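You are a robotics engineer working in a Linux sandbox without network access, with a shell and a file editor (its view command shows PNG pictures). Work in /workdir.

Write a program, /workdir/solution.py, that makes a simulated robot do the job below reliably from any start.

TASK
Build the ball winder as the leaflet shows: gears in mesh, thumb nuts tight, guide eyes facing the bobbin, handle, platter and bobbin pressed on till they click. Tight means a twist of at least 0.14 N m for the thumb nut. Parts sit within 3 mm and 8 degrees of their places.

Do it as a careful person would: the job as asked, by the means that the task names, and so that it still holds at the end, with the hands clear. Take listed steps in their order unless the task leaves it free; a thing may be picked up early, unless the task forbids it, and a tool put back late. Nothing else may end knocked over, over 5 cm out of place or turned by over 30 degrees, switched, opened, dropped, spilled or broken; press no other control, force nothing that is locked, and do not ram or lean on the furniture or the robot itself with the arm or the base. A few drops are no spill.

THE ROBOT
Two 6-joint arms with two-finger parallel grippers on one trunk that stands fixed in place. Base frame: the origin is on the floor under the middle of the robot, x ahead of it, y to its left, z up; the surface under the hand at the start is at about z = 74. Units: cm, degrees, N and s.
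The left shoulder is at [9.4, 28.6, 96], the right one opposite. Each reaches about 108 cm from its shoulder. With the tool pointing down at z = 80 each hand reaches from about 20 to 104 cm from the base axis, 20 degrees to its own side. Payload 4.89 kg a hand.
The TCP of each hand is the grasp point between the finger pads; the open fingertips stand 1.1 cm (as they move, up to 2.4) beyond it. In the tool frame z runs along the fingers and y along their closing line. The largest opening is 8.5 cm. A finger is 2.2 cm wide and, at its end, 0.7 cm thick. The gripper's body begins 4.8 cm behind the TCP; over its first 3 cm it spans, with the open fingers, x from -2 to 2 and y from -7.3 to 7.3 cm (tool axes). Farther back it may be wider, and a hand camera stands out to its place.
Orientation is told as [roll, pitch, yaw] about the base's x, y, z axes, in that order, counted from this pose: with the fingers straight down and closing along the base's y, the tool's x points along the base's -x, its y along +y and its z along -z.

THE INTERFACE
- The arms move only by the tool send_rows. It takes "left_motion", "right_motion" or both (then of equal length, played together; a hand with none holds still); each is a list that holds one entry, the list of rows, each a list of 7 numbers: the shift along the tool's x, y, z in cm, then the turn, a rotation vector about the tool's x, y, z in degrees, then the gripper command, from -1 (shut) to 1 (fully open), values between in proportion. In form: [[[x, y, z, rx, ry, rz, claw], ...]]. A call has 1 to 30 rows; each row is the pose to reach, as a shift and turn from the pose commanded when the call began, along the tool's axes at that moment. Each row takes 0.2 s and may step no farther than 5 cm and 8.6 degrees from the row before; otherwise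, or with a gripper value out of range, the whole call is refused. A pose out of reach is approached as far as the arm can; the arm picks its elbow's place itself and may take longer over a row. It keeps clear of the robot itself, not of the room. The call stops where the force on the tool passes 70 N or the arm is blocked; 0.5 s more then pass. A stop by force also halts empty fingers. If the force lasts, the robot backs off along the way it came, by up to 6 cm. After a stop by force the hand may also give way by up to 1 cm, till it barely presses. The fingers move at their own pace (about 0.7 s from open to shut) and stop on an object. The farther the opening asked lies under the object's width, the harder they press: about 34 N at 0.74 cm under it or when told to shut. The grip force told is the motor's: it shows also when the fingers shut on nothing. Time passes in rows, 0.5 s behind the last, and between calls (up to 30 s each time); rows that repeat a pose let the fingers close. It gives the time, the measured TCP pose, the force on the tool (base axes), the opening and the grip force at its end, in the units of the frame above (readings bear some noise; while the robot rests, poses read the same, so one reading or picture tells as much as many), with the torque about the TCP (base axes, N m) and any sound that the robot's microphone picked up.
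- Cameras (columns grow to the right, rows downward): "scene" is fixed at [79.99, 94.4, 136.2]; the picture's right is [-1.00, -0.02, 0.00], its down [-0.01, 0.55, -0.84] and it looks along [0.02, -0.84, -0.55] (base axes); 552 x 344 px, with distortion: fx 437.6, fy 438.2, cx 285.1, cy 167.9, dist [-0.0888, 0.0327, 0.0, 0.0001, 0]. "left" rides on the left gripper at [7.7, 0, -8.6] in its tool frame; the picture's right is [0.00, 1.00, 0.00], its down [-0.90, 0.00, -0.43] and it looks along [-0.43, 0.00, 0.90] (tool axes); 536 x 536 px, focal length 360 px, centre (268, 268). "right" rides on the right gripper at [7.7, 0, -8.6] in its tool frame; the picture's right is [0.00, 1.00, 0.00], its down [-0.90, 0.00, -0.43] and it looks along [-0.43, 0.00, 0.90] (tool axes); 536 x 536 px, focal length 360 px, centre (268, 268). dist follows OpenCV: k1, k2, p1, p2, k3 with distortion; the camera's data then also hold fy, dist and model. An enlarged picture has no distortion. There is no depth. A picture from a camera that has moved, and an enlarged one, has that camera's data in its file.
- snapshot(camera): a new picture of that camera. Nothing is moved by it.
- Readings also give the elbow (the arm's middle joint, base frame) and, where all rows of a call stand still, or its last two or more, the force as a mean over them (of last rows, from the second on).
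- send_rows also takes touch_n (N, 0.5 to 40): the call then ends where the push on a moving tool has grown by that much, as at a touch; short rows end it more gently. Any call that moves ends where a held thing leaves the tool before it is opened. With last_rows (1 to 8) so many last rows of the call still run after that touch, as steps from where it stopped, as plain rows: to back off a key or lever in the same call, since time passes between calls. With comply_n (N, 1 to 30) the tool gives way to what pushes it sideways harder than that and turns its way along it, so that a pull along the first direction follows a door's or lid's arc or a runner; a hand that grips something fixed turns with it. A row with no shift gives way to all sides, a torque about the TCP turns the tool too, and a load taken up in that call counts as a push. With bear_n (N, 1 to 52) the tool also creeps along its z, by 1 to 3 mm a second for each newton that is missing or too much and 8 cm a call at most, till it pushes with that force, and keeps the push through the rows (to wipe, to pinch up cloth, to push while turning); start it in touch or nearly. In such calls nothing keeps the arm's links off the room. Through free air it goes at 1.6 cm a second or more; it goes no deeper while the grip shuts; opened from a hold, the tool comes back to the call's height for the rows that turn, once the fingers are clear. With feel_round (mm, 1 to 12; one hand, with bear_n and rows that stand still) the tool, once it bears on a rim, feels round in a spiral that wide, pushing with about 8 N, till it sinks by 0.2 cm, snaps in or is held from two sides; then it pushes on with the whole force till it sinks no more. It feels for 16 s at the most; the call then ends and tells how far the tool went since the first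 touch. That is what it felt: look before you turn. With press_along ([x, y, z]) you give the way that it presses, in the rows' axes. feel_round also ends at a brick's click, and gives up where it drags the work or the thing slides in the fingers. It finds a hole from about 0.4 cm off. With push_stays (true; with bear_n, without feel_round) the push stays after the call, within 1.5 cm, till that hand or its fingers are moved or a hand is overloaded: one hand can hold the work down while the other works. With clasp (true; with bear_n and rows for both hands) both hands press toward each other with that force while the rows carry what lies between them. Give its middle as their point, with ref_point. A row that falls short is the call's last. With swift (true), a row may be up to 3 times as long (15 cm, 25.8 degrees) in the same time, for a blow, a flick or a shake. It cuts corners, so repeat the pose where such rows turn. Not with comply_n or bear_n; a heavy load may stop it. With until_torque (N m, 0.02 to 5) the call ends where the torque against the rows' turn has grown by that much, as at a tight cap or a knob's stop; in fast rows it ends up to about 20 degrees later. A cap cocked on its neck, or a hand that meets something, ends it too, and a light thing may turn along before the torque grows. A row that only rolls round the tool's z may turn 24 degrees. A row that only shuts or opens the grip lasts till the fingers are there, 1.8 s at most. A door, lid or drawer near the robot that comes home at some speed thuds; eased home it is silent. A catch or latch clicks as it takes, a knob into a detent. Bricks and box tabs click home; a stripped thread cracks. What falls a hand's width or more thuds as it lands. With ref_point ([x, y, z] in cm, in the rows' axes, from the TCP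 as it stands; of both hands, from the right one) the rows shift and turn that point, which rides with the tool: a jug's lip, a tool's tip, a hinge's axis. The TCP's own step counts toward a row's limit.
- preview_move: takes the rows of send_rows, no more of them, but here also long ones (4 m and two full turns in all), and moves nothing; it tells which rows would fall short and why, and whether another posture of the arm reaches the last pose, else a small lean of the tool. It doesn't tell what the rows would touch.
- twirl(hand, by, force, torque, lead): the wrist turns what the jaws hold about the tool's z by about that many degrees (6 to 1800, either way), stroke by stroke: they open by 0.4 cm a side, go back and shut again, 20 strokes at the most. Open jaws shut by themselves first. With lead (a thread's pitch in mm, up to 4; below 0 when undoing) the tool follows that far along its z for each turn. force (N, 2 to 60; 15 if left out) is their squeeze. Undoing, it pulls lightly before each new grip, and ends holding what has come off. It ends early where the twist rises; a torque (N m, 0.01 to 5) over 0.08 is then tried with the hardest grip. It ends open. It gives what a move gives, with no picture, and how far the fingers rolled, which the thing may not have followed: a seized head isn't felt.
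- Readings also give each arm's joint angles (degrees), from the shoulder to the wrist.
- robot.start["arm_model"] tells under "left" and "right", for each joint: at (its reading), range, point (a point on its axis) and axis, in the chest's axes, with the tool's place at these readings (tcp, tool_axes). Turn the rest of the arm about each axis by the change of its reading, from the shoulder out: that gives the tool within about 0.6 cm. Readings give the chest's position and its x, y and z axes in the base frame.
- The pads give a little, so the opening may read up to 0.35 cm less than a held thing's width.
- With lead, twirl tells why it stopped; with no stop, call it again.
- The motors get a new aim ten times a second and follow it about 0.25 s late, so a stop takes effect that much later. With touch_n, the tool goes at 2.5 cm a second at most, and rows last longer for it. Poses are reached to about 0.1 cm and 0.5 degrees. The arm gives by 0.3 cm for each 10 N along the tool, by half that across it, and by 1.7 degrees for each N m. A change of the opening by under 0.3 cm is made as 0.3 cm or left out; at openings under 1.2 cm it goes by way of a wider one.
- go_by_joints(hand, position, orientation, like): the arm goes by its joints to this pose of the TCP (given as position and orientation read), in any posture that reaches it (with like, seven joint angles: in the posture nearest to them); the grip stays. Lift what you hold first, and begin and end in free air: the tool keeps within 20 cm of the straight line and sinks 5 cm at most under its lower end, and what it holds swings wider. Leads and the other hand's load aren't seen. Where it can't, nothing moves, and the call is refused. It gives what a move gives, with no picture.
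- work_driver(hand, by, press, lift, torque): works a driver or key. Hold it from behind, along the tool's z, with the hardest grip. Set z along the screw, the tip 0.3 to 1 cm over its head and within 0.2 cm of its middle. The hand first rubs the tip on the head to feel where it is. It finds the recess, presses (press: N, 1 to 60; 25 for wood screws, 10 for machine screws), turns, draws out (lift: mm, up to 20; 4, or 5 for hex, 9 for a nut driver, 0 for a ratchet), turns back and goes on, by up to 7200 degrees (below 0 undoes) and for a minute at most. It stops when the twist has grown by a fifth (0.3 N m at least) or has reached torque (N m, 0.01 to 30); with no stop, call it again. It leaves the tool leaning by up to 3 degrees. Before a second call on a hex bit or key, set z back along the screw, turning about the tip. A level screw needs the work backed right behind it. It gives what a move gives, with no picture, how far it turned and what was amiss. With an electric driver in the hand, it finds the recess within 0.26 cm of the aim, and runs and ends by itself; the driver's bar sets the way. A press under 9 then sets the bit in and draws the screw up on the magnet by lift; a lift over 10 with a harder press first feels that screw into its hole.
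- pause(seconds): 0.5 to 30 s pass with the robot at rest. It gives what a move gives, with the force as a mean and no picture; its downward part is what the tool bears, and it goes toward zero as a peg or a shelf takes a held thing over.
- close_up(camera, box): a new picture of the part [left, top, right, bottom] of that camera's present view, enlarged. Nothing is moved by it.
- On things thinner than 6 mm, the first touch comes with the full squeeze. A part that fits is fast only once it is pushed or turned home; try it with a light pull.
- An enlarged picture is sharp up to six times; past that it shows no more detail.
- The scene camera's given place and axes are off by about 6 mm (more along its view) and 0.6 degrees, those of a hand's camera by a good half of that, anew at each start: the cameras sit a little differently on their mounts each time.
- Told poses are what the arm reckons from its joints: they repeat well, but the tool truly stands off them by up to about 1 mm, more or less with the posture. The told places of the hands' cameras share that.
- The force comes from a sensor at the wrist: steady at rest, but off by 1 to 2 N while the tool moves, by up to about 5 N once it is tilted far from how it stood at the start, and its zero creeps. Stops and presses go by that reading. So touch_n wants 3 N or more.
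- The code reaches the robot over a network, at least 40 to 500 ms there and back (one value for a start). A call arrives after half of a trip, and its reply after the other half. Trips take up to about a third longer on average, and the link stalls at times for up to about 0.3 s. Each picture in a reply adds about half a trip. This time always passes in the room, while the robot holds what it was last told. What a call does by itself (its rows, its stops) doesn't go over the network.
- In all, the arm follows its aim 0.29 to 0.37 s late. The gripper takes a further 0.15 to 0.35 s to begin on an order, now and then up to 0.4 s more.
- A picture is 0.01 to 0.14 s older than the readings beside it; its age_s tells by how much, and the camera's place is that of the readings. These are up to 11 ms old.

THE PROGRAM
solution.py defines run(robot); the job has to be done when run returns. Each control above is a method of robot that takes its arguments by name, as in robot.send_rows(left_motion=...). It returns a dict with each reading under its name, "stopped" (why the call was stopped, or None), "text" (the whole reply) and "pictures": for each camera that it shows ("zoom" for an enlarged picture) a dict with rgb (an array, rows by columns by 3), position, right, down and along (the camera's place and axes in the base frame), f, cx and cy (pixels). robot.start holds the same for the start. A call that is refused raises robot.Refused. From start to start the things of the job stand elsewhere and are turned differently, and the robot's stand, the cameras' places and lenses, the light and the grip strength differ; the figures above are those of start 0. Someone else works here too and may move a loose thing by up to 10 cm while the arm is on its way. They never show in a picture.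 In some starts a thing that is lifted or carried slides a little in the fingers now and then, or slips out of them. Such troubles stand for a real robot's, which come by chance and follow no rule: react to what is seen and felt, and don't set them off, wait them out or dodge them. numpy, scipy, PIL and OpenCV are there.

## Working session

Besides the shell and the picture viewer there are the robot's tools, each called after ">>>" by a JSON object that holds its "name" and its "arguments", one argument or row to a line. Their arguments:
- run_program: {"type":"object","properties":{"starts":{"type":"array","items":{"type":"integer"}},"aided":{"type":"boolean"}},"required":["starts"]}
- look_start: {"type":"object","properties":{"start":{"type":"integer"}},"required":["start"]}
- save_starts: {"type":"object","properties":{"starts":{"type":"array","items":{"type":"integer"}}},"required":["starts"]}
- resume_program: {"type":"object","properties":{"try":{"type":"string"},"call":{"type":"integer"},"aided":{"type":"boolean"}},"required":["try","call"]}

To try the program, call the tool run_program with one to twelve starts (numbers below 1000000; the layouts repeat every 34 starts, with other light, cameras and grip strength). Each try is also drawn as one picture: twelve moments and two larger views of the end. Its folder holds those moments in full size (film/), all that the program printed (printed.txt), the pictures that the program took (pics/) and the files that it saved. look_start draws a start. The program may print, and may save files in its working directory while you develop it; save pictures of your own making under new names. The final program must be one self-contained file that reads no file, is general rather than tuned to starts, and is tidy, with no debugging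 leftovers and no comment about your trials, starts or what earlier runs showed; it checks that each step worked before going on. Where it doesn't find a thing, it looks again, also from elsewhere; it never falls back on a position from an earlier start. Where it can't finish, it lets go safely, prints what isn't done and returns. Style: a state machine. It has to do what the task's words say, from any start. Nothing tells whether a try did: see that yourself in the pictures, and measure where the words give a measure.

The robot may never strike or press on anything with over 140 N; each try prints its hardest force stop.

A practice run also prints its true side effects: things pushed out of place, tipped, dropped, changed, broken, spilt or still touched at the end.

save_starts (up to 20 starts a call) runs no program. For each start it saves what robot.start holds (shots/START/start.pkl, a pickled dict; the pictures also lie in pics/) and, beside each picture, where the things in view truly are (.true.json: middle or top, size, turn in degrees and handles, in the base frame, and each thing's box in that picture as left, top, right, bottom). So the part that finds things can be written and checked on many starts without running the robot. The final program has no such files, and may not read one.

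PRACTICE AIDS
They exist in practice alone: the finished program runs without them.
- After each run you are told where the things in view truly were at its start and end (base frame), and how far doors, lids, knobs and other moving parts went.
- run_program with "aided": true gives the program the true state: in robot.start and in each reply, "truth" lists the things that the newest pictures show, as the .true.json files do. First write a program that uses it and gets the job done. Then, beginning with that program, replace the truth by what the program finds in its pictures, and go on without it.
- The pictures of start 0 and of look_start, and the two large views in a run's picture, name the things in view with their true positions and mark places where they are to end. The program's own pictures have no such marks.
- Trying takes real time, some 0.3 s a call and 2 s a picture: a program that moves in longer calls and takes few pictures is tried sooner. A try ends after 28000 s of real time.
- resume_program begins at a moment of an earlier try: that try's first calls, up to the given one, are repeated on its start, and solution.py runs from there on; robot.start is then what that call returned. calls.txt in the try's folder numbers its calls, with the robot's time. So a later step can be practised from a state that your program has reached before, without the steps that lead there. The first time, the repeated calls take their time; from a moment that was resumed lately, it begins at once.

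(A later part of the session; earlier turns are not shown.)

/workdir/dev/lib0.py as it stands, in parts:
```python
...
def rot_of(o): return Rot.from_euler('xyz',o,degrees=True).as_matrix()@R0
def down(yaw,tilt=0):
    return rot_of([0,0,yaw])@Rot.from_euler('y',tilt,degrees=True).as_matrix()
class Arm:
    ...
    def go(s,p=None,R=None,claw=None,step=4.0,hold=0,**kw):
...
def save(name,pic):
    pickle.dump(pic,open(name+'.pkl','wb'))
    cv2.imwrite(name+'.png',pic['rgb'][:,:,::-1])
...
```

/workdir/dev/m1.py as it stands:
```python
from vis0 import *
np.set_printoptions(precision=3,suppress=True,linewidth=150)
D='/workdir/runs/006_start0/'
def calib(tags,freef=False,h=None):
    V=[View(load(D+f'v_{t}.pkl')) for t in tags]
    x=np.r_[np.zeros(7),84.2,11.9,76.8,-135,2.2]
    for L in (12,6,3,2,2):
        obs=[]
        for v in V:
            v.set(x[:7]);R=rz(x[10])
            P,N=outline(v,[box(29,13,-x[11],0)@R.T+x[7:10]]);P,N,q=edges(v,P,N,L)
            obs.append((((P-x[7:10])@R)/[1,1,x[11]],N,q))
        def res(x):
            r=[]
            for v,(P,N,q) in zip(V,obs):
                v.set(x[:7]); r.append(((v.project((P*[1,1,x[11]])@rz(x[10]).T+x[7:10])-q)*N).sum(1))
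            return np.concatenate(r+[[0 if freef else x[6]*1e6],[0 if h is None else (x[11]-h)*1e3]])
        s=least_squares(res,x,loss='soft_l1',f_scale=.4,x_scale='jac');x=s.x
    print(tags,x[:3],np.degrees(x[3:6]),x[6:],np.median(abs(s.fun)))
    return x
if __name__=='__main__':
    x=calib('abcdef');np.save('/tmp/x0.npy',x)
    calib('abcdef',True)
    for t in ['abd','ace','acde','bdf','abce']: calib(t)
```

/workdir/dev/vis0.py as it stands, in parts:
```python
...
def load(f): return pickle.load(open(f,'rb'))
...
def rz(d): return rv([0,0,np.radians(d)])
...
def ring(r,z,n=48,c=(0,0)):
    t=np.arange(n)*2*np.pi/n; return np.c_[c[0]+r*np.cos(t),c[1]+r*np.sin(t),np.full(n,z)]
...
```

View /workdir/runs/007_start0/film.png

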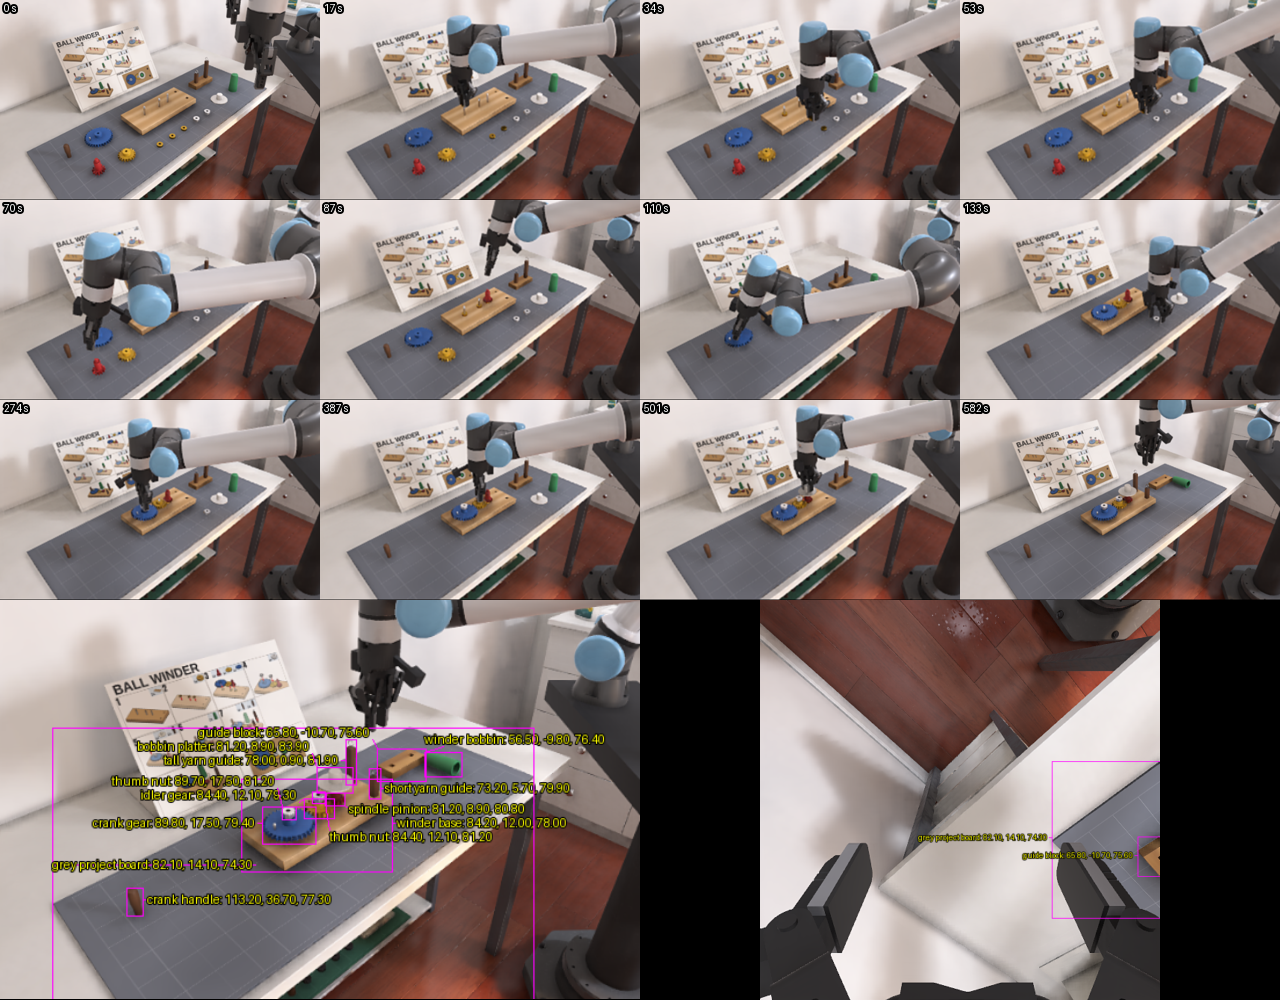

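```bash
cd /workdir && cat > dev/e5.py <<'EOF'
Z=np.array([0,0,1.])
def cl(w): return w/4.25-1
def run(robot):
    np.set_printoptions(precision=2,suppress=True)
    L=Arm(robot,'left');A=Arm(robot,'right')
    seen={}
    def truth(r):
        T=r['truth']; return T['things'] if isinstance(T,dict) else T
    def find(T,name,near):
        c=[t for t in T if t['name']==name]
        return min(c,key=lambda t:np.linalg.norm(np.array(t['centre'])-near)) if c else None
    def log(tag):
        r=L.last
        extra=[l for l in r['text'].split('\n') if not l.startswith(('left','right','chest','t:','truth'))]
        if extra: print(f"   {r['t']:.1f} {tag}",L.p,'w',r['left_gripper_width'],r['left_grasp_force'],extra)
        return r['left_gripper_width']
    def keep(tag,r,cam):
        pic=r['pictures'][cam];pic['tcp']=L.p;pic['R']=L.R;pic['w']=L.last['left_gripper_width'];pic['truth']=truth(r);pickle.dump(pic,open(tag+'.pkl','wb'));return pic
    def hand(tag,name):
        pic=keep('h_'+tag,robot.close_up(camera='left',box=[118,190,418,490]),'zoom')
        t=find(pic['truth'],name,L.p)
        return None if t is None else (L.R.T@(np.array(t['centre'])-L.p),t['tilt'],t['yaw'])
    A.go([40,-50,108],down(0))
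    T0=truth(robot.start)
    b=np.array(find(T0,'winder base',0)['centre'])-Z
    for tag,yaw,tilt in [('a',-45,0),('c',-45,-30),('d',45,0),('e',125,15)]:
        R=down(yaw,tilt); a=np.radians(17.5)
        L.go(b-R@(np.array([7.7,0,-8.6])+28*np.array([-np.sin(a),0,np.cos(a)])),R)
        keep('v_'+tag,robot.snapshot(camera='left'),'left')
    for tag,name,yaw,tilt,tip,w in [('collar','thrust collar',45,0,.15,2.2),('idler','idler gear',35,0,1.15,2.6),('pinion','spindle pinion',0,-14,2.2,2),('nut','thumb nut',45,0,.45,2.6),
                                ('platter','bobbin platter',45,0,.7,2.6),('bobbin','winder bobbin',45,0,4.5,3.6),('tall','tall yarn guide',-45,0,7.5,1.5)]:
        t0=find(T0,name,L.p);R=down(yaw,tilt);off=(tip+.5)*Z-R[:,2]*1.9
        foot=lambda t:np.array([*t['centre'][:2],t['foot_top_z'][0]])+.04
        L.go([*L.p[:2],max(L.p[2],93 if tag in('bobbin','tall') else 87)])
        L.go(foot(t0)+off+8*Z,R,1)
        t=find(keep('p_'+tag,robot.snapshot(camera='left'),'left')['truth'],name,foot(t0))
        if t is None: print(tag,'not seen');continue
        if t['centre']!=t0['centre']: print(tag,'MOVED',t0['centre'],t['centre'],t['yaw'],t['tilt'],L.last['t']);L.go(foot(t)+off+8*Z,R)
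        g=foot(t)+off
        L.go(g,R,cl(w+2));log('at');L.go(claw=-1);ws=[log('shut')];h0=hand(tag+'0',name)
        for k,p in enumerate([g+10*Z,g+10*Z+[-10,10,0],g+10*Z]):
            L.go(p,R);ws.append(log(f'carry{k}'))
            if ws[-1]<.5 or L.last['stopped']: break
        h1=hand(tag+'1',name)
        print(tag,ws,h0,h1)
        if ws[-1]>.5 and not L.last['stopped']:
            L.go(g+2*Z,R);L.go(g-.3*Z,R,step=.4,touch_n=4)
        else:
            t=find(keep('s_'+tag,robot.snapshot(camera='scene'),'scene')['truth'],name,g);print('   lies',t)
        L.go(claw=cl(w+2))
    L.go(L.p+Z*8)
EOF
cat dev/lib0.py dev/e5.py > solution.py
```

```text
(no output)
```

>>> {"name": "run_program", "arguments": {
  "starts": [0,3,5,7,10,11],
  "aided": true
}}

```text
start 0: the program ran to its end; ended at 134 s after 101 calls; force stops 0; side effects: none; picture: runs/008_start0/film.png
truly, at the start (base frame, cm): winder base middle [84.2, 11.9, 78.0], turned -135.0 degrees; thrust collar middle [83.5, 31.0, 75.0], turned -135.0 degrees; thrust collar middle [79.3, 26.8, 75.0], turned -135.0 degrees; thrust collar middle [75.0, 22.5, 75.0], turned -135.0 degrees; crank gear middle [105.4, 27.5, 75.8], turned -135.0 degrees; idler gear middle [94.1, 36.0, 75.7], turned -135.0 degrees; spindle pinion middle [101.9, 42.3, 77.2], turned -135.0 degrees; short yarn guide middle [68.3, -8.2, 79.1], turned -135.0 degrees; tall yarn guide middle [63.4, -13.2, 81.1], turned -135.0 degrees; thumb nut middle [70.1, 17.6, 75.3], turned -135.0 degrees; thumb nut middle [65.5, 13.0, 75.3], turned -135.0 degrees; crank handle middle [113.2, 36.7, 77.3], turned -135.0 degrees; bobbin platter middle [59.1, 3.1, 76.0], turned -135.0 degrees; winder bobbin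 middle [51.7, -5.0, 78.7], turned -135.0 degrees; guide block middle [65.8, -10.7, 75.6], turned -135.0 degrees
truly, at the end (base frame, cm): winder base middle [84.2, 11.9, 78.0], turned -135.0 degrees; thrust collar middle [83.5, 31.0, 75.0], turned -135.0 degrees; thrust collar middle [79.3, 26.8, 75.0], turned -135.0 degrees; thrust collar middle [75.1, 22.6, 75.0], turned -135.0 degrees; crank gear middle [105.4, 27.5, 75.8], turned -135.0 degrees; idler gear middle [94.1, 36.0, 75.7], turned -134.0 degrees; spindle pinion middle [101.9, 42.4, 77.2], turned -135.0 degrees; short yarn guide middle [68.3, -8.2, 79.1], turned -135.0 degrees; tall yarn guide middle [63.4, -13.1, 81.1], turned -135.0 degrees; thumb nut middle [70.1, 17.6, 75.3], turned -135.0 degrees; thumb nut middle [65.5, 13.0, 75.3], turned -135.0 degrees; crank handle middle [113.2, 36.7, 77.3], turned -135.0 degrees; bobbin platter middle [59.0, 3.1, 76.0], turned -135.0 degrees; winder bobbin middle [51.7, -5.0, 78.7], turned -135.0 degrees; guide block middle [65.8, -10.7, 75.6], turned -135.0 degrees; grey project board middle [82.1, 14.1, 74.3], turned -135.0 degrees
collar [2.08, 2.08, 2.08, 2.08] (array([-0.01, -0.03,  2.16]), 0, -135.0) (array([ 0.01, -0.06,  2.1 ]), 0, -135.0)
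idler [2.53, 2.53, 2.53, 2.53] (array([ 0.06, -0.02,  2.44]), 0, -135.0) (array([0.  , 0.02, 2.34]), 0, -134.0)
pinion [1.89, 1.89, 1.89, 1.89] (array([0.11, 0.01, 2.01]), 0, -135.0) (array([ 0.1 , -0.04,  2.08]), 1, -136.0)
nut [2.59, 2.59, 2.59, 2.59] (array([ 0.09, -0.01,  2.13]), 0, -135.0) (array([ 0.09, -0.01,  2.17]), 0, -135.0)
platter [2.59, 2.59, 2.59, 2.59] (array([0.06, 0.06, 1.84]), 0, -135.0) (array([0.05, 0.03, 1.86]), 0, -135.0)
bobbin [3.46, 3.46, 3.46, 3.46] (array([0.08, 0.03, 2.89]), 0, -135.0) (array([-0.  ,  0.03,  2.87]), 0, -135.0)
tall [1.47, 1.47, 1.47, 1.47] (array([ 0.11, -0.04,  3.84]), 0, -135.0) (array([ 0.13, -0.04,  3.9 ]), 0, -135.0)

start 3: the program ran to its end; ended at 155 s after 101 calls; force stops 0; side effects: none; picture: runs/008_start3/film.png
truly, at the start (base frame, cm): winder base middle [82.6, 10.4, 78.0], turned -135.0 degrees; thrust collar middle [82.0, 29.5, 75.0], turned -135.0 degrees; thrust collar middle [77.8, 25.2, 75.0], turned -135.0 degrees; thrust collar middle [73.5, 21.0, 75.0], turned -135.0 degrees; crank gear middle [103.9, 25.8, 75.8], turned -135.0 degrees; idler gear middle [92.6, 34.4, 75.7], turned -135.0 degrees; spindle pinion middle [100.4, 40.7, 77.2], turned -135.0 degrees; short yarn guide middle [66.7, -9.7, 79.1], turned -135.0 degrees; tall yarn guide middle [61.7, -14.7, 81.1], turned -135.0 degrees; thumb nut middle [68.5, 16.1, 75.3], turned -135.0 degrees; thumb nut middle [63.9, 11.5, 75.3], turned -135.0 degrees; crank handle middle [111.7, 35.0, 77.3], turned -135.0 degrees; bobbin platter middle [57.5, 1.6, 76.0], turned -135.0 degrees; winder bobbin middle [50.1, -6.5, 78.7], turned -135.0 degrees; guide block middle [64.2, -12.2, 75.6], turned -135.0 degrees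; grey project board middle [80.5, 12.5, 74.3], turned -135.0 degrees
truly, at the end (base frame, cm): winder base middle [82.6, 10.4, 78.0], turned -135.0 degrees; thrust collar middle [82.0, 29.5, 75.0], turned -135.0 degrees; thrust collar middle [77.8, 25.2, 75.0], turned -135.0 degrees; crank gear middle [103.9, 25.8, 75.8], turned -135.0 degrees; idler gear middle [92.6, 34.4, 75.7], turned -135.0 degrees; spindle pinion middle [100.4, 40.7, 77.2], turned -135.0 degrees; short yarn guide middle [66.7, -9.7, 79.1], turned -135.0 degrees; tall yarn guide middle [61.7, -14.6, 81.1], turned -135.0 degrees; crank handle middle [111.7, 35.0, 77.3], turned -135.0 degrees; bobbin platter middle [57.4, 1.6, 76.0], turned -135.0 degrees; winder bobbin middle [50.1, -6.5, 78.7], turned -136.0 degrees; guide block middle [64.2, -12.2, 75.6], turned -135.0 degrees; grey project board middle [80.5, 12.5, 74.3], turned -135.0 degrees
collar [2.07, 2.07, 2.07, 2.07] (array([ 0.09, -0.01,  2.15]), 0, -135.0) (array([0.09, 0.01, 2.19]), 0, -135.0)
idler [2.52, 2.52, 2.52, 2.52] (array([0.1 , 0.04, 2.52]), 0, -135.0) (array([0.08, 0.03, 2.47]), 1, -135.0)
pinion [1.89, 1.89, 1.89, 1.89] (array([ 0.09, -0.02,  2.07]), 0, -135.0) (array([ 0.08, -0.04,  2.19]), 2, -135.0)
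nut [2.6, 2.6, 2.6, 2.6] (array([ 0.05, -0.03,  2.12]), 0, -135.0) (array([0.06, 0.  , 2.13]), 0, -135.0)
platter [2.6, 2.6, 2.6, 2.6] (array([0.01, 0.01, 1.59]), 0, -135.0) (array([ 0.11, -0.05,  1.62]), 0, -136.0)
bobbin [3.43, 3.43, 3.43, 3.4] (array([ 0.07, -0.04,  2.82]), 0, -135.0) (array([0.11, 0.04, 3.14]), 0, -136.0)
tall [1.48, 1.48, 1.48, 1.48] (array([ 0.09, -0.05,  3.89]), 0, -135.0) (array([ 0.07, -0.01,  3.94]), 0, -135.0)

start 5: the program ran to its end; ended at 132 s after 101 calls; force stops 0; side effects: none; picture: runs/008_start5/film.png
truly, at the start (base frame, cm): winder base middle [80.9, 7.9, 78.0], turned -135.0 degrees; thrust collar middle [80.2, 27.0, 75.0], turned -135.0 degrees; thrust collar middle [76.0, 22.8, 75.0], turned -135.0 degrees; thrust collar middle [71.7, 18.5, 75.0], turned -135.0 degrees; crank gear middle [102.1, 23.3, 75.8], turned -135.0 degrees; idler gear middle [90.9, 31.9, 75.7], turned -135.0 degrees; spindle pinion middle [98.7, 38.2, 77.2], turned -135.0 degrees; short yarn guide middle [64.8, -12.2, 79.1], turned -135.0 degrees; tall yarn guide middle [59.9, -17.1, 81.1], turned -135.0 degrees; thumb nut middle [66.7, 13.6, 75.3], turned -135.0 degrees; thumb nut middle [62.1, 9.0, 75.3], turned -135.0 degrees; crank handle middle [110.0, 32.5, 77.3], turned -135.0 degrees; bobbin platter middle [55.7, -0.8, 76.0], turned -135.0 degrees; winder bobbin middle [48.2, -8.9, 78.7], turned -135.0 degrees; guide block middle [62.4, -14.6, 75.6], turned -135.0 degrees; grey project board middle [78.7, 10.0, 74.3], turned -135.0 degrees
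truly, at the end (base frame, cm): winder base middle [80.9, 7.9, 78.0], turned -135.0 degrees; thrust collar middle [80.2, 27.0, 75.0], turned -135.0 degrees; thrust collar middle [76.0, 22.8, 75.0], turned -135.0 degrees; thrust collar middle [71.7, 18.5, 75.0], turned -148.0 degrees; short yarn guide middle [64.8, -12.2, 79.1], turned -135.0 degrees; tall yarn guide middle [59.9, -17.1, 81.1], turned -135.0 degrees; thumb nut middle [66.8, 13.7, 75.3], turned -135.0 degrees; thumb nut middle [62.1, 9.0, 75.3], turned -135.0 degrees; bobbin platter middle [55.7, -0.8, 76.0], turned -136.0 degrees; winder bobbin middle [48.2, -8.9, 78.7], turned -135.0 degrees; guide block middle [62.4, -14.6, 75.6], turned -135.0 degrees; grey project board middle [78.7, 10.0, 74.3], turned -135.0 degrees
collar [2.07, 2.03, 2.03, 2.03] (array([ 0.1 , -0.01,  2.19]), 0, -135.0) (array([ 0.04, -0.02,  2.21]), 1, -147.0)
idler [2.54, 2.54, 2.54, 2.54] (array([ 0.13, -0.01,  2.44]), 0, -135.0) (array([ 0.09, -0.05,  2.42]), 0, -135.0)
pinion [1.87, 1.87, 1.87, 1.87] (array([ 0.13, -0.08,  2.05]), 0, -135.0) (array([ 0.16, -0.02,  2.04]), 0, -135.0)
nut [2.61, 2.61, 2.61, 2.61] (array([-0.05, -0.03,  2.27]), 0, -135.0) (array([0.  , 0.01, 2.2 ]), 0, -135.0)
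platter [2.61, 2.61, 2.61, 2.61] (array([0.04, 0.03, 1.61]), 0, -135.0) (array([ 0.04, -0.02,  1.67]), 0, -136.0)
bobbin [3.43, 3.43, 3.43, 3.43] (array([ 0.12, -0.02,  2.86]), 0, -135.0) (array([0.05, 0.01, 2.85]), 0, -135.0)
tall [1.48, 1.48, 1.48, 1.48] (array([ 0.03, -0.02,  3.91]), 0, -135.0) (array([0.04, 0.  , 3.96]), 0, -135.0)

start 7: the program ran to its end; ended at 140 s after 101 calls; force stops 0; side effects: none; picture: runs/008_start7/film.png
truly, at the start (base frame, cm): winder base middle [84.4, 11.4, 78.0], turned -135.0 degrees; thrust collar middle [83.6, 30.5, 75.0], turned -135.0 degrees; thrust collar middle [79.3, 26.2, 75.0], turned -135.0 degrees; thrust collar middle [75.1, 22.0, 75.0], turned -135.0 degrees; crank gear middle [105.5, 27.0, 75.8], turned -135.0 degrees; idler gear middle [94.2, 35.5, 75.7], turned -135.0 degrees; spindle pinion middle [101.9, 41.9, 77.2], turned -135.0 degrees; short yarn guide middle [68.5, -8.8, 79.1], turned -135.0 degrees; tall yarn guide middle [63.6, -13.8, 81.1], turned -135.0 degrees; thumb nut middle [70.2, 17.0, 75.3], turned -135.0 degrees; thumb nut middle [65.6, 12.4, 75.3], turned -135.0 degrees; crank handle middle [113.2, 36.3, 77.3], turned -135.0 degrees; bobbin platter middle [59.3, 2.5, 76.0], turned -135.0 degrees; winder bobbin middle [51.9, -5.7, 78.7], turned -135.0 degrees; guide block middle [66.1, -11.3, 75.6], turned -135.0 degrees; grey project board middle [82.2, 13.5, 74.3], turned -135.0 degrees
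truly, at the end (base frame, cm): winder base middle [84.4, 11.4, 78.0], turned -135.0 degrees; thrust collar middle [83.6, 30.5, 75.0], turned -135.0 degrees; thrust collar middle [79.3, 26.2, 75.0], turned -135.0 degrees; thrust collar middle [75.1, 22.0, 75.0], turned -135.0 degrees; crank gear middle [105.5, 27.0, 75.8], turned -135.0 degrees; idler gear middle [94.1, 35.4, 75.7], turned -135.0 degrees; spindle pinion middle [101.9, 41.9, 77.2], turned -135.0 degrees; short yarn guide middle [68.5, -8.8, 79.1], turned -135.0 degrees; tall yarn guide middle [63.6, -13.7, 81.1], turned -135.0 degrees; thumb nut middle [70.3, 17.0, 75.3], turned -134.0 degrees; thumb nut middle [65.6, 12.4, 75.3], turned -135.0 degrees; crank handle middle [113.2, 36.3, 77.3], turned -135.0 degrees; bobbin platter middle [59.3, 2.4, 76.0], turned -135.0 degrees; winder bobbin middle [51.8, -5.7, 78.7], turned -135.0 degrees; guide block middle [66.0, -11.3, 75.6], turned -135.0 degrees; winder leaflet middle [98.0, -14.1, 87.3], turned -133.0 degrees
collar [2.09, 2.09, 2.09, 2.09] (array([0.06, 0.01, 2.12]), 0, -135.0) (array([ 0.1 , -0.03,  2.11]), 0, -135.0)
idler [2.52, 2.52, 2.52, 2.52] (array([ 0.17, -0.06,  2.44]), 0, -135.0) (array([0.21, 0.02, 2.46]), 0, -135.0)
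pinion [1.87, 1.87, 1.87, 1.87] (array([ 0.11, -0.04,  2.1 ]), 0, -135.0) (array([0.08, 0.04, 2.06]), 1, -135.0)
nut [2.59, 2.59, 2.59, 2.59] (array([ 0.07, -0.  ,  2.2 ]), 1, -135.0) (array([ 0.01, -0.06,  2.23]), 1, -135.0)
platter [2.59, 2.59, 2.59, 2.59] (array([0.16, 0.04, 1.59]), 0, -135.0) (array([0.14, 0.05, 1.63]), 0, -135.0)
bobbin [3.43, 3.43, 3.43, 3.43] (array([0.14, 0.01, 2.89]), 0, -135.0) (array([ 0.09, -0.03,  2.91]), 0, -134.0)
tall [1.49, 1.49, 1.49, 1.49] (array([ 0.08, -0.02,  3.83]), 0, -135.0) (array([0.09, 0.03, 3.86]), 1, -135.0)

start 10: the program ran to its end; ended at 147 s after 101 calls; force stops 0; side effects: none; picture: runs/008_start10/film.png
truly, at the start (base frame, cm): winder base middle [84.2, 11.9, 78.0], turned -135.0 degrees; thrust collar middle [83.5, 31.0, 75.0], turned -135.0 degrees; thrust collar middle [79.3, 26.8, 75.0], turned -135.0 degrees; thrust collar middle [75.0, 22.5, 75.0], turned -135.0 degrees; crank gear middle [105.4, 27.5, 75.8], turned -135.0 degrees; idler gear middle [94.1, 36.0, 75.7], turned -135.0 degrees; spindle pinion middle [101.9, 42.3, 77.2], turned -135.0 degrees; short yarn guide middle [68.3, -8.2, 79.1], turned -135.0 degrees; tall yarn guide middle [63.4, -13.2, 81.1], turned -135.0 degrees; thumb nut middle [70.1, 17.6, 75.3], turned -135.0 degrees; thumb nut middle [65.5, 13.0, 75.3], turned -135.0 degrees; crank handle middle [113.2, 36.7, 77.3], turned -135.0 degrees; bobbin platter middle [59.1, 3.1, 76.0], turned -135.0 degrees; winder bobbin middle [51.7, -5.0, 78.7], turned -135.0 degrees; guide block middle [65.8, -10.7, 75.6], turned -135.0 degrees
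truly, at the end (base frame, cm): winder base middle [84.2, 11.9, 78.0], turned -135.0 degrees; thrust collar middle [83.5, 31.0, 75.0], turned -135.0 degrees; thrust collar middle [79.3, 26.8, 75.0], turned -135.0 degrees; thrust collar middle [75.1, 22.5, 75.0], turned -135.0 degrees; crank gear middle [105.4, 27.5, 75.8], turned -135.0 degrees; idler gear middle [94.1, 35.9, 75.7], turned -134.0 degrees; spindle pinion middle [101.9, 42.4, 77.2], turned -135.0 degrees; short yarn guide middle [68.3, -8.2, 79.1], turned -135.0 degrees; tall yarn guide middle [63.4, -13.1, 81.1], turned -135.0 degrees; thumb nut middle [70.1, 17.6, 75.3], turned -136.0 degrees; thumb nut middle [65.5, 13.0, 75.3], turned -135.0 degrees; crank handle middle [113.2, 36.7, 77.3], turned -135.0 degrees; bobbin platter middle [59.1, 3.2, 76.0], turned -135.0 degrees; winder bobbin middle [51.6, -5.0, 78.7], turned -135.0 degrees; guide block middle [65.8, -10.7, 75.6], turned -135.0 degrees; grey project board middle [82.1, 14.1, 74.3], turned -135.0 degrees
collar [2.09, 2.09, 2.09, 2.09] (array([ 0.04, -0.01,  2.18]), 0, -135.0) (array([ 0.05, -0.03,  2.14]), 0, -135.0)
idler [2.52, 2.52, 2.52, 2.52] (array([ 0.14, -0.01,  2.47]), 0, -135.0) (array([ 0.16, -0.03,  2.53]), 1, -135.0)
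pinion [1.87, 1.87, 1.87, 1.87] (array([ 0.11, -0.04,  2.04]), 0, -135.0) (array([0.07, 0.03, 2.2 ]), 0, -135.0)
nut [2.59, 2.59, 2.59, 2.59] (array([ 0.06, -0.01,  2.18]), 0, -135.0) (array([ 0.08, -0.01,  2.17]), 0, -135.0)
platter [2.59, 2.59, 2.59, 2.59] (array([-0.  ,  0.05,  1.65]), 0, -135.0) (array([0.01, 0.02, 1.71]), 0, -135.0)
bobbin [3.44, 3.44, 3.44, 3.44] (array([0.08, 0.02, 2.88]), 0, -135.0) (array([0.12, 0.04, 2.81]), 1, -136.0)
tall [1.48, 1.48, 1.48, 1.48] (array([ 0.13, -0.01,  3.88]), 0, -135.0) (array([ 0.08, -0.09,  3.88]), 0, -135.0)

start 11: the program ran to its end; ended at 155 s after 98 calls; force stops 0; side effects: none; picture: runs/008_start11/film.png
truly, at the start (base frame, cm): winder base middle [84.0, 11.8, 78.0], turned -135.0 degrees; thrust collar middle [83.2, 30.9, 75.0], turned -135.0 degrees; thrust collar middle [79.0, 26.6, 75.0], turned -135.0 degrees; thrust collar middle [74.8, 22.3, 75.0], turned -135.0 degrees; crank gear middle [105.1, 27.5, 75.8], turned -135.0 degrees; idler gear middle [93.7, 35.9, 75.7], turned -135.0 degrees; spindle pinion middle [101.5, 42.3, 77.2], turned -135.0 degrees; short yarn guide middle [68.3, -8.5, 79.1], turned -135.0 degrees; tall yarn guide middle [63.4, -13.5, 81.1], turned -135.0 degrees; thumb nut middle [69.8, 17.3, 75.3], turned -135.0 degrees; thumb nut middle [65.3, 12.7, 75.3], turned -135.0 degrees; crank handle middle [112.8, 36.8, 77.3], turned -135.0 degrees; bobbin platter middle [59.0, 2.8, 76.0], turned -135.0 degrees; winder bobbin middle [51.6, -5.4, 78.7], turned -135.0 degrees; guide block middle [65.8, -11.0, 75.6], turned -135.0 degrees; grey project board middle [81.9, 13.9, 74.3], turned -135.0 degrees
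truly, at the end (base frame, cm): winder base middle [84.0, 11.8, 78.0], turned -135.0 degrees; thrust collar middle [83.2, 30.9, 75.0], turned -135.0 degrees; thrust collar middle [79.0, 26.6, 75.0], turned -135.0 degrees; thrust collar middle [72.7, 14.8, 75.0], turned -121.0 degrees; crank gear middle [105.1, 27.5, 75.8], turned -135.0 degrees; idler gear middle [93.7, 35.9, 75.7], turned -133.0 degrees; spindle pinion middle [101.5, 42.4, 77.2], turned -134.0 degrees; short yarn guide middle [68.3, -8.5, 79.1], turned -135.0 degrees; tall yarn guide middle [63.3, -13.4, 81.1], turned -135.0 degrees; thumb nut middle [69.8, 17.4, 75.3], turned -123.0 degrees; thumb nut middle [65.3, 12.7, 75.3], turned -135.0 degrees; crank handle middle [112.8, 36.8, 77.3], turned -135.0 degrees; bobbin platter middle [58.9, 2.8, 76.0], turned -135.0 degrees; winder bobbin middle [51.5, -5.3, 78.7], turned -130.0 degrees; guide block middle [65.9, -10.9, 75.6], turned -135.0 degrees; grey project board middle [81.9, 13.9, 74.3], turned -135.0 degrees
collar [0.0, 0.0] (array([-5.89,  0.06,  2.23]), 0, -135.0) (array([-5.93,  0.14, 12.21]), 0, -135.0)
   lies {'name': 'thrust collar', 'centre': [79.0, 26.6, 75.0], 'size': [2.1, 2.1, 0.8], 'yaw': -135.0, 'tilt': 0, 'foot_top_z': [74.6, 75.4]}
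idler [2.48, 2.48, 2.48, 2.48] (array([0.05, 0.02, 2.55]), 0, -134.0) (array([ 0.04, -0.02,  2.61]), 0, -134.0)
pinion [1.88, 1.88, 1.88, 1.88] (array([ 0.12, -0.04,  2.03]), 0, -135.0) (array([ 0.15, -0.07,  2.06]), 1, -135.0)
nut [2.59, 2.59, 2.59, 2.52] (array([ 0.04, -0.02,  2.28]), 0, -135.0) (array([ 0.05, -0.02,  2.24]), 0, -123.0)
platter [2.59, 2.59, 2.59, 2.59] (array([0.04, 0.06, 1.8 ]), 0, -135.0) (array([0.03, 0.05, 1.79]), 0, -135.0)
bobbin [3.44, 3.44, 3.4, 3.4] (array([0.06, 0.04, 2.94]), 0, -135.0) (array([0.06, 0.04, 3.19]), 0, -130.0)
tall [1.51, 1.51, 1.51, 1.48] (array([ 0.13, -0.04,  3.83]), 0, -135.0) (array([0.13, 0.01, 3.92]), 1, -135.0)
```

```bash
cd /workdir
python3 -c "
from PIL import Image
W=Image.new('RGB',(270*6,190*6))
for s in range(34):
    W.paste(Image.open(f'/workdir/shots/{s}/pics/000_right.png').crop((86,60,536,376)).resize((270,190),Image.LANCZOS),(s%6*270,s//6*190))
W.save('/tmp/a.png')
import pickle,numpy as np
W=Image.new('RGB',(270*6,200*3))
for i,s in enumerate([0,3,5,7,10,11]):
    for j,(f,b) in enumerate([('p_nut',(168,120,368,268)),('h_nut1',(98,110,438,362)),('h_collar1',(98,110,438,362))]):
        W.paste(Image.fromarray(pickle.load(open(f'/workdir/runs/008_start{s}/{f}.pkl','rb'))['rgb']).crop(b).resize((270,200),Image.LANCZOS),(i*270,j*200))
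W.save('/tmp/b.png')
"
```

```text
(no output)
```

View /tmp/a.png

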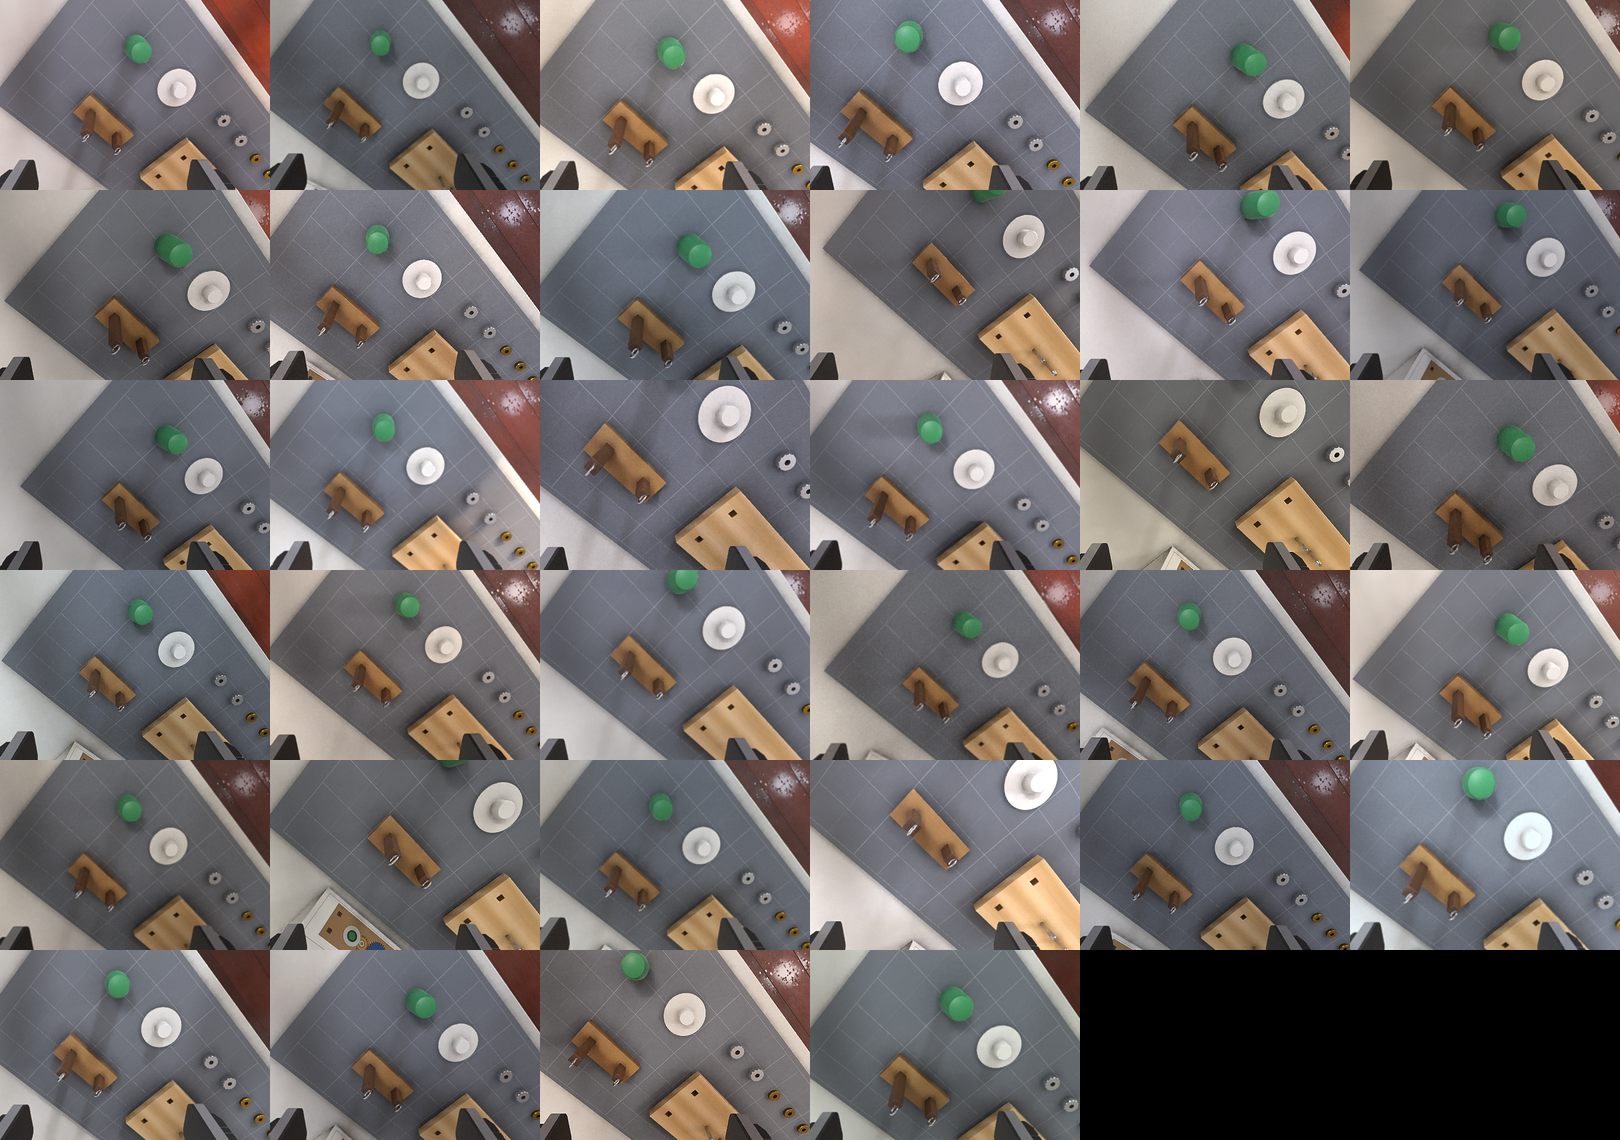

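View /tmp/b.png

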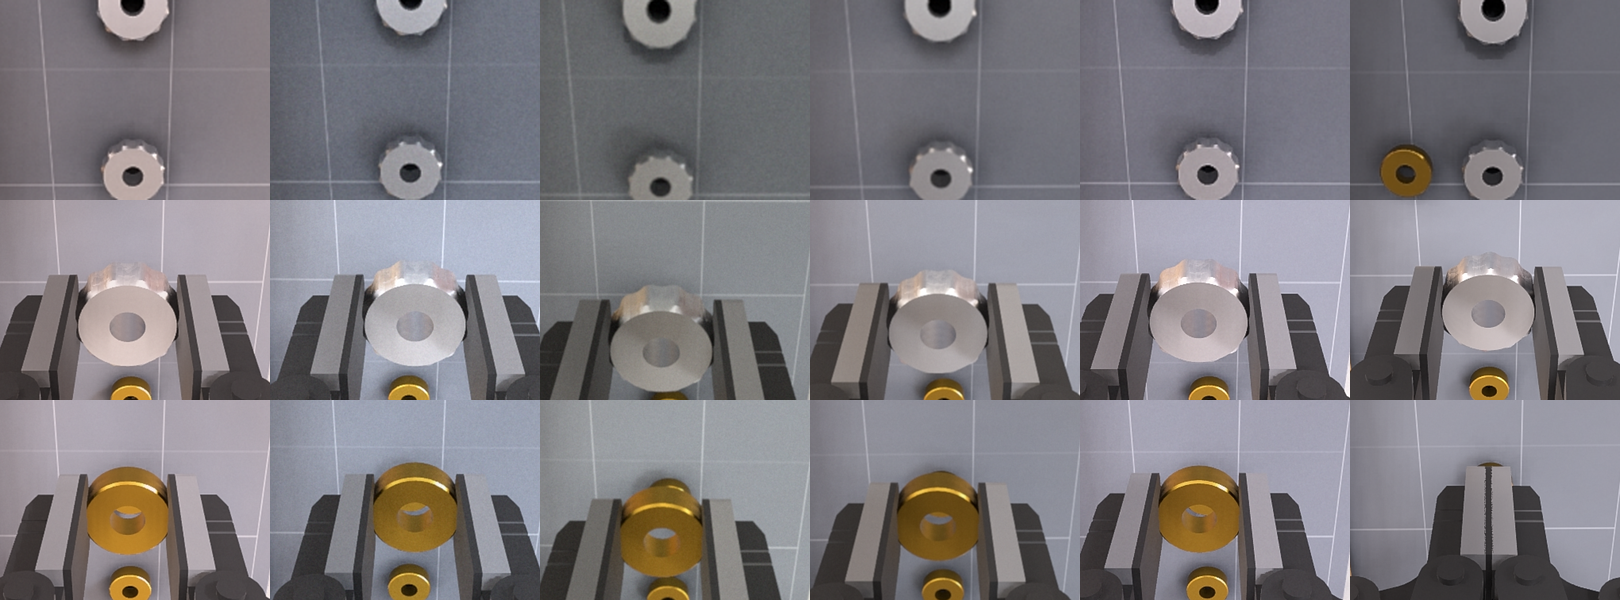

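```bash
cd /workdir/dev && cat > m4.py <<'EOF'
from vis0 import *
from lib0 import rot_of
import m1,json
np.set_printoptions(precision=2,suppress=True,linewidth=170)
M=[];S=[];Z=[]
for s in range(34):
    d=load(f'/workdir/shots/{s}/start.pkl')
    for c in('left','right'):
        p=d['pictures'][c];R=rot_of(d[c+'_orientation'])
        M.append([*R.T@(p['position']-d[c+'_position']),*R.T@p['along'],p['f'],p['cx'],p['cy'],*p['rgb'].shape[:2],'dist' in p])
    Z.append(d['left_position']+d['right_position']+d['left_orientation']+d['chest position'])
    p=d['pictures']['scene'];S.append([*p['position'],p['f'],p['cx'],p['cy'],*p['rgb'].shape[:2],*p.get('dist',np.zeros(5))])
    if p.get('model')!='radial':print(p.get('model'))
for A in(M,S,Z): print(np.min(A,0),np.max(A,0),sep='\n')
np.set_printoptions(precision=3)
for s in (0,3,5,7,10,11):
    m1.D=f'/workdir/runs/008_start{s}/'
    t=[t for t in load(m1.D+'v_a.pkl')['truth'] if t['name']=='winder base'][0]
    m1.X0=t['centre'][:2];print(s,t['centre'])
    m1.calib('acde',False,2.0);m1.calib('acde',True,2.0)
EOF
sed -i 's/np.zeros(7),84.2,11.9,76.8,-135,2.2/np.zeros(7),X0,77.4,-135,2.0/; s/^def calib/X0=[84.2,11.9]\ndef calib/' m1.py; python3 m4.py
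cat > m5.py <<'EOF'
from vis0 import *
import json
np.set_printoptions(precision=2,suppress=True,linewidth=170)
def proj(p,P):
    q=(P-p['position'])@np.array([p['right'],p['down'],p['along']]).T;q=q[:,:2]/q[:,2:]
    k=p.get('dist',np.zeros(5));r=(q**2).sum(1,keepdims=True);q=q*(1+k[0]*r+k[1]*r*r)
    return q*p['f']+[p['cx']-.5,p['cy']-.5]
spec={'winder base':(4.5,77.4),'thrust collar':(.75,75.4),'crank gear':(2.8,75.6),'idler gear':(1.2,76),'spindle pinion':(.3,77),'tall yarn guide':(.1,81),'thumb nut':(.8,76),'crank handle':(.2,78),'bobbin platter':(2.4,74.9),'winder bobbin':(.6,79),'guide block':(1.5,76.6)}
out={k:[] for k in spec};out['mat']=[]
for s in range(34):
    d=load(f'/workdir/shots/{s}/start.pkl')
    for c in('left','right'):
        p=d['pictures'][c];T=json.load(open(f'/workdir/shots/{s}/pics/000_{c}.true.json'))['things']
        def col(P):
            uv=np.round(proj(p,P)).astype(int);ok=(uv.min(1)>=0)&(uv.max(1)<536)&((uv[:,1]<310)|((abs(uv[:,0]-268)<105)&(uv[:,1]<500)))
            return np.median(p['rgb'][uv[ok,1],uv[ok,0]],0) if ok.sum()>20 else None
        m=col(np.array([[u,v,74.6] for u in range(-44,45,2) for v in range(-17,12,2)])@rz(-135).T+[83,11,0])
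        if m is None: continue
        out['mat'].append([*(m/m.mean()),m.mean()])
        for t in T:
            if t['name'] in spec:
                x=col(ring(*spec[t['name']],c=t['centre']))
                if x is not None:
                    x=x/m;h,sa,v=cv2.cvtColor(x[None,None].astype(np.float32),cv2.COLOR_RGB2HSV)[0,0];out[t['name']].append([(h+60)%360-60,sa,v,0])
for k,v in out.items(): print(f'{k:16}',len(v),*np.percentile(v,[3,50,97],axis=0).T)
EOF
python3 m5.py
```

```text
[  7.62  -0.06  -8.71  -0.43  -0.     0.9  360.5  268.   268.   536.   536.     0.  ]
[  7.86   0.08  -8.54  -0.43   0.     0.9  360.5  268.   268.   536.   536.     0.  ]
[  3.55  -0.6  134.16 331.7  285.1  167.9  344.   552.    -0.09   0.03   0.     0.     0.  ]
[118.53  94.74 178.83 437.6  285.1  167.9  344.   552.    -0.09   0.03   0.     0.     0.  ]
[ 45.8   29.97  99.35  53.93 -16.46  99.3   -0.1   -0.1   -0.2   -0.02  -0.02  95.97]
[ 66.58  49.41 108.76  64.81  -4.85 110.09   0.1    0.1    0.1    0.02   0.03  96.02]
0 [84.2, 11.9, 78.0]
acde [ 0.176  0.178 -0.016] [0.213 0.09  0.007] [  -0.      84.252   11.969   77.443 -134.936    2.   ] 0.10709496407077358
acde [0.178 0.191 0.073] [0.236 0.087 0.006] [  -0.004   84.252   11.97    77.45  -134.936    2.   ] 0.1022013195480765
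3 [82.6, 10.4, 78.0]
acde [-0.339  0.117  0.332] [-0.044  0.022 -0.24 ] [   0.      82.659   10.39    77.361 -134.866    2.   ] 0.14313875637307155
acde [-0.348  0.091  0.144] [-0.089  0.036 -0.239] [   0.008   82.66    10.388   77.344 -134.862    2.   ] 0.1359072160721311
5 [80.9, 7.9, 78.0]
acde [ 0.393 -0.436  0.564] [-0.085 -0.104  0.209] [  -0.      80.85     7.913   77.401 -135.75     2.   ] 0.10404336662901287
acde [ 0.395 -0.423  0.638] [-0.063 -0.107  0.208] [  -0.003   80.85     7.913   77.407 -135.751    2.   ] 0.09935711583335333
7 [84.4, 11.4, 78.0]
acde [ 0.287 -0.032  0.045] [ 0.115 -0.32   0.138] [   0.      84.34    11.462   77.431 -135.058    2.   ] 0.09774043698746836
acde [ 0.287 -0.045 -0.073] [ 0.093 -0.318  0.137] [   0.005   84.34    11.46    77.422 -135.056    2.   ] 0.09555376908438833
10 [84.2, 11.9, 78.0]
acde [ 0.349  0.12  -0.042] [-0.1    0.06   0.138] [   0.      84.21    11.966   77.404 -135.105    2.   ] 0.08632729635451244
acde [ 0.343  0.093 -0.225] [-0.144  0.071  0.125] [   0.007   84.211   11.964   77.388 -135.088    2.   ] 0.0943932423666557
11 [84.0, 11.8, 78.0]
acde [ 0.01   0.127 -0.73 ] [-0.465 -0.234 -0.259] [   0.      84.041   11.834   77.451 -134.421    2.   ] 0.10142281640837483
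acde [ 0.004  0.109 -0.863] [-0.492 -0.223 -0.268] [   0.005   84.041   11.832   77.44  -134.408    2.   ] 0.10232975664923882Traceback (most recent call last):
  File "/workdir/dev/m5.py", line 25, in <module>
    for k,v in out.items(): print(f'{k:16}',len(v),*np.percentile(v,[3,50,97],axis=0).T)
                                                    ~~~~~~~~~~~~~^^^^^^^^^^^^^^^^^^^^
    return _quantile_unchecked(
        a, q, axis, out, overwrite_input, method, keepdims, weights)
    return _ureduce(a,
                    func=_quantile_ureduce_func,
    ...<5 lines>...
                    overwrite_input=overwrite_input,
                    method=method)
    r = func(a, **kwargs)
    result = _quantile(arr,
                       quantiles=q,
    ...<2 lines>...
                       out=out,
                       weights=wgt)
    slices_having_nans = np.isnan(arr[-1, ...])
                                  ~~~^^^^^^^^^
IndexError: index -1 is out of bounds for axis 0 with size 0
```

```bash
cd /workdir/dev && sed -i "s/^for k,v in out.items(): print/for k,v in out.items(): v and print/; s/'winder base':(4.5,77.4)/'winder base':(5.5,77.4)/; s/ok.sum()>20/ok.sum()>8/" m5.py && python3 m5.py; python3 -c "
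from vis0 import *
import glob
np.set_printoptions(precision=3,suppress=True,linewidth=170)
for s in (0,3,5,7,10,11):
    M=[]
    for f in glob.glob(f'/workdir/runs/008_start{s}/[vph]_*.pkl'):
        p=load(f);M.append([*p['R'].T@(p['position']-p['tcp']),*p['R'].T@p['along'],*p['R'].T@p['right']])
    print(np.mean(M,0),np.std(M,0))
"
```

```text
winder base      10 [29.76 31.54 34.78] [0.43 0.46 0.49] [1.54 1.62 1.92] [0. 0. 0.]
thrust collar    83 [38.69 42.4  61.09] [0.19 0.67 0.79] [0.74 1.14 1.55] [0. 0. 0.]
crank gear       28 [213.13 214.52 215.89] [0.56 0.59 0.63] [1.2  1.33 1.39] [0. 0. 0.]
idler gear       33 [42.85 46.   58.36] [0.44 0.72 0.82] [1.41 1.63 1.88] [0. 0. 0.]
spindle pinion   27 [0.13 1.47 2.73] [0.43 0.71 0.74] [1.2  1.52 1.7 ] [0. 0. 0.]
tall yarn guide  34 [20.99 23.59 25.67] [0.43 0.49 0.53] [0.72 0.82 0.95] [0. 0. 0.]
thumb nut        105 [-22.74  40.32 283.12] [0.02 0.06 0.11] [0.84 1.53 1.85] [0. 0. 0.]
crank handle     6 [23.25 24.12 27.65] [0.41 0.51 0.55] [0.58 0.89 0.93] [0. 0. 0.]
bobbin platter   39 [  7.02  38.57 146.99] [0.02 0.08 0.11] [1.77 2.08 2.18] [0. 0. 0.]
winder bobbin    33 [133.91 137.75 142.76] [0.44 0.48 0.53] [1.12 1.41 1.52] [0. 0. 0.]
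guide block      34 [27.65 29.49 31.41] [0.52 0.55 0.58] [1.05 1.25 1.41] [0. 0. 0.]
mat              68 [0.93 0.98 1.05] [0.97 0.98 1.01] [0.95 1.03 1.09] [ 89.03 124.33 177.59]
[ 7.668  0.012 -8.648 -0.43   0.     0.903  0.001  1.     0.   ] [0.03  0.023 0.031 0.001 0.001 0.    0.001 0.    0.001]
[ 7.663 -0.005 -8.657 -0.43   0.001  0.903  0.001  1.    -0.001] [0.019 0.028 0.019 0.001 0.001 0.    0.001 0.    0.001]
[ 7.672  0.014 -8.663 -0.43  -0.001  0.903 -0.001  1.     0.   ] [0.024 0.016 0.022 0.001 0.    0.    0.001 0.    0.001]
[ 7.689  0.024 -8.663 -0.43   0.     0.903  0.     1.    -0.   ] [0.023 0.021 0.028 0.001 0.001 0.    0.001 0.    0.001]
[ 7.695 -0.016 -8.668 -0.43  -0.     0.903 -0.001  1.    -0.   ] [0.021 0.024 0.031 0.001 0.001 0.    0.001 0.    0.001]
[ 7.695  0.017 -8.664 -0.431 -0.     0.902 -0.     1.     0.   ] [0.021 0.027 0.025 0.001 0.001 0.    0.001 0.    0.001]
```

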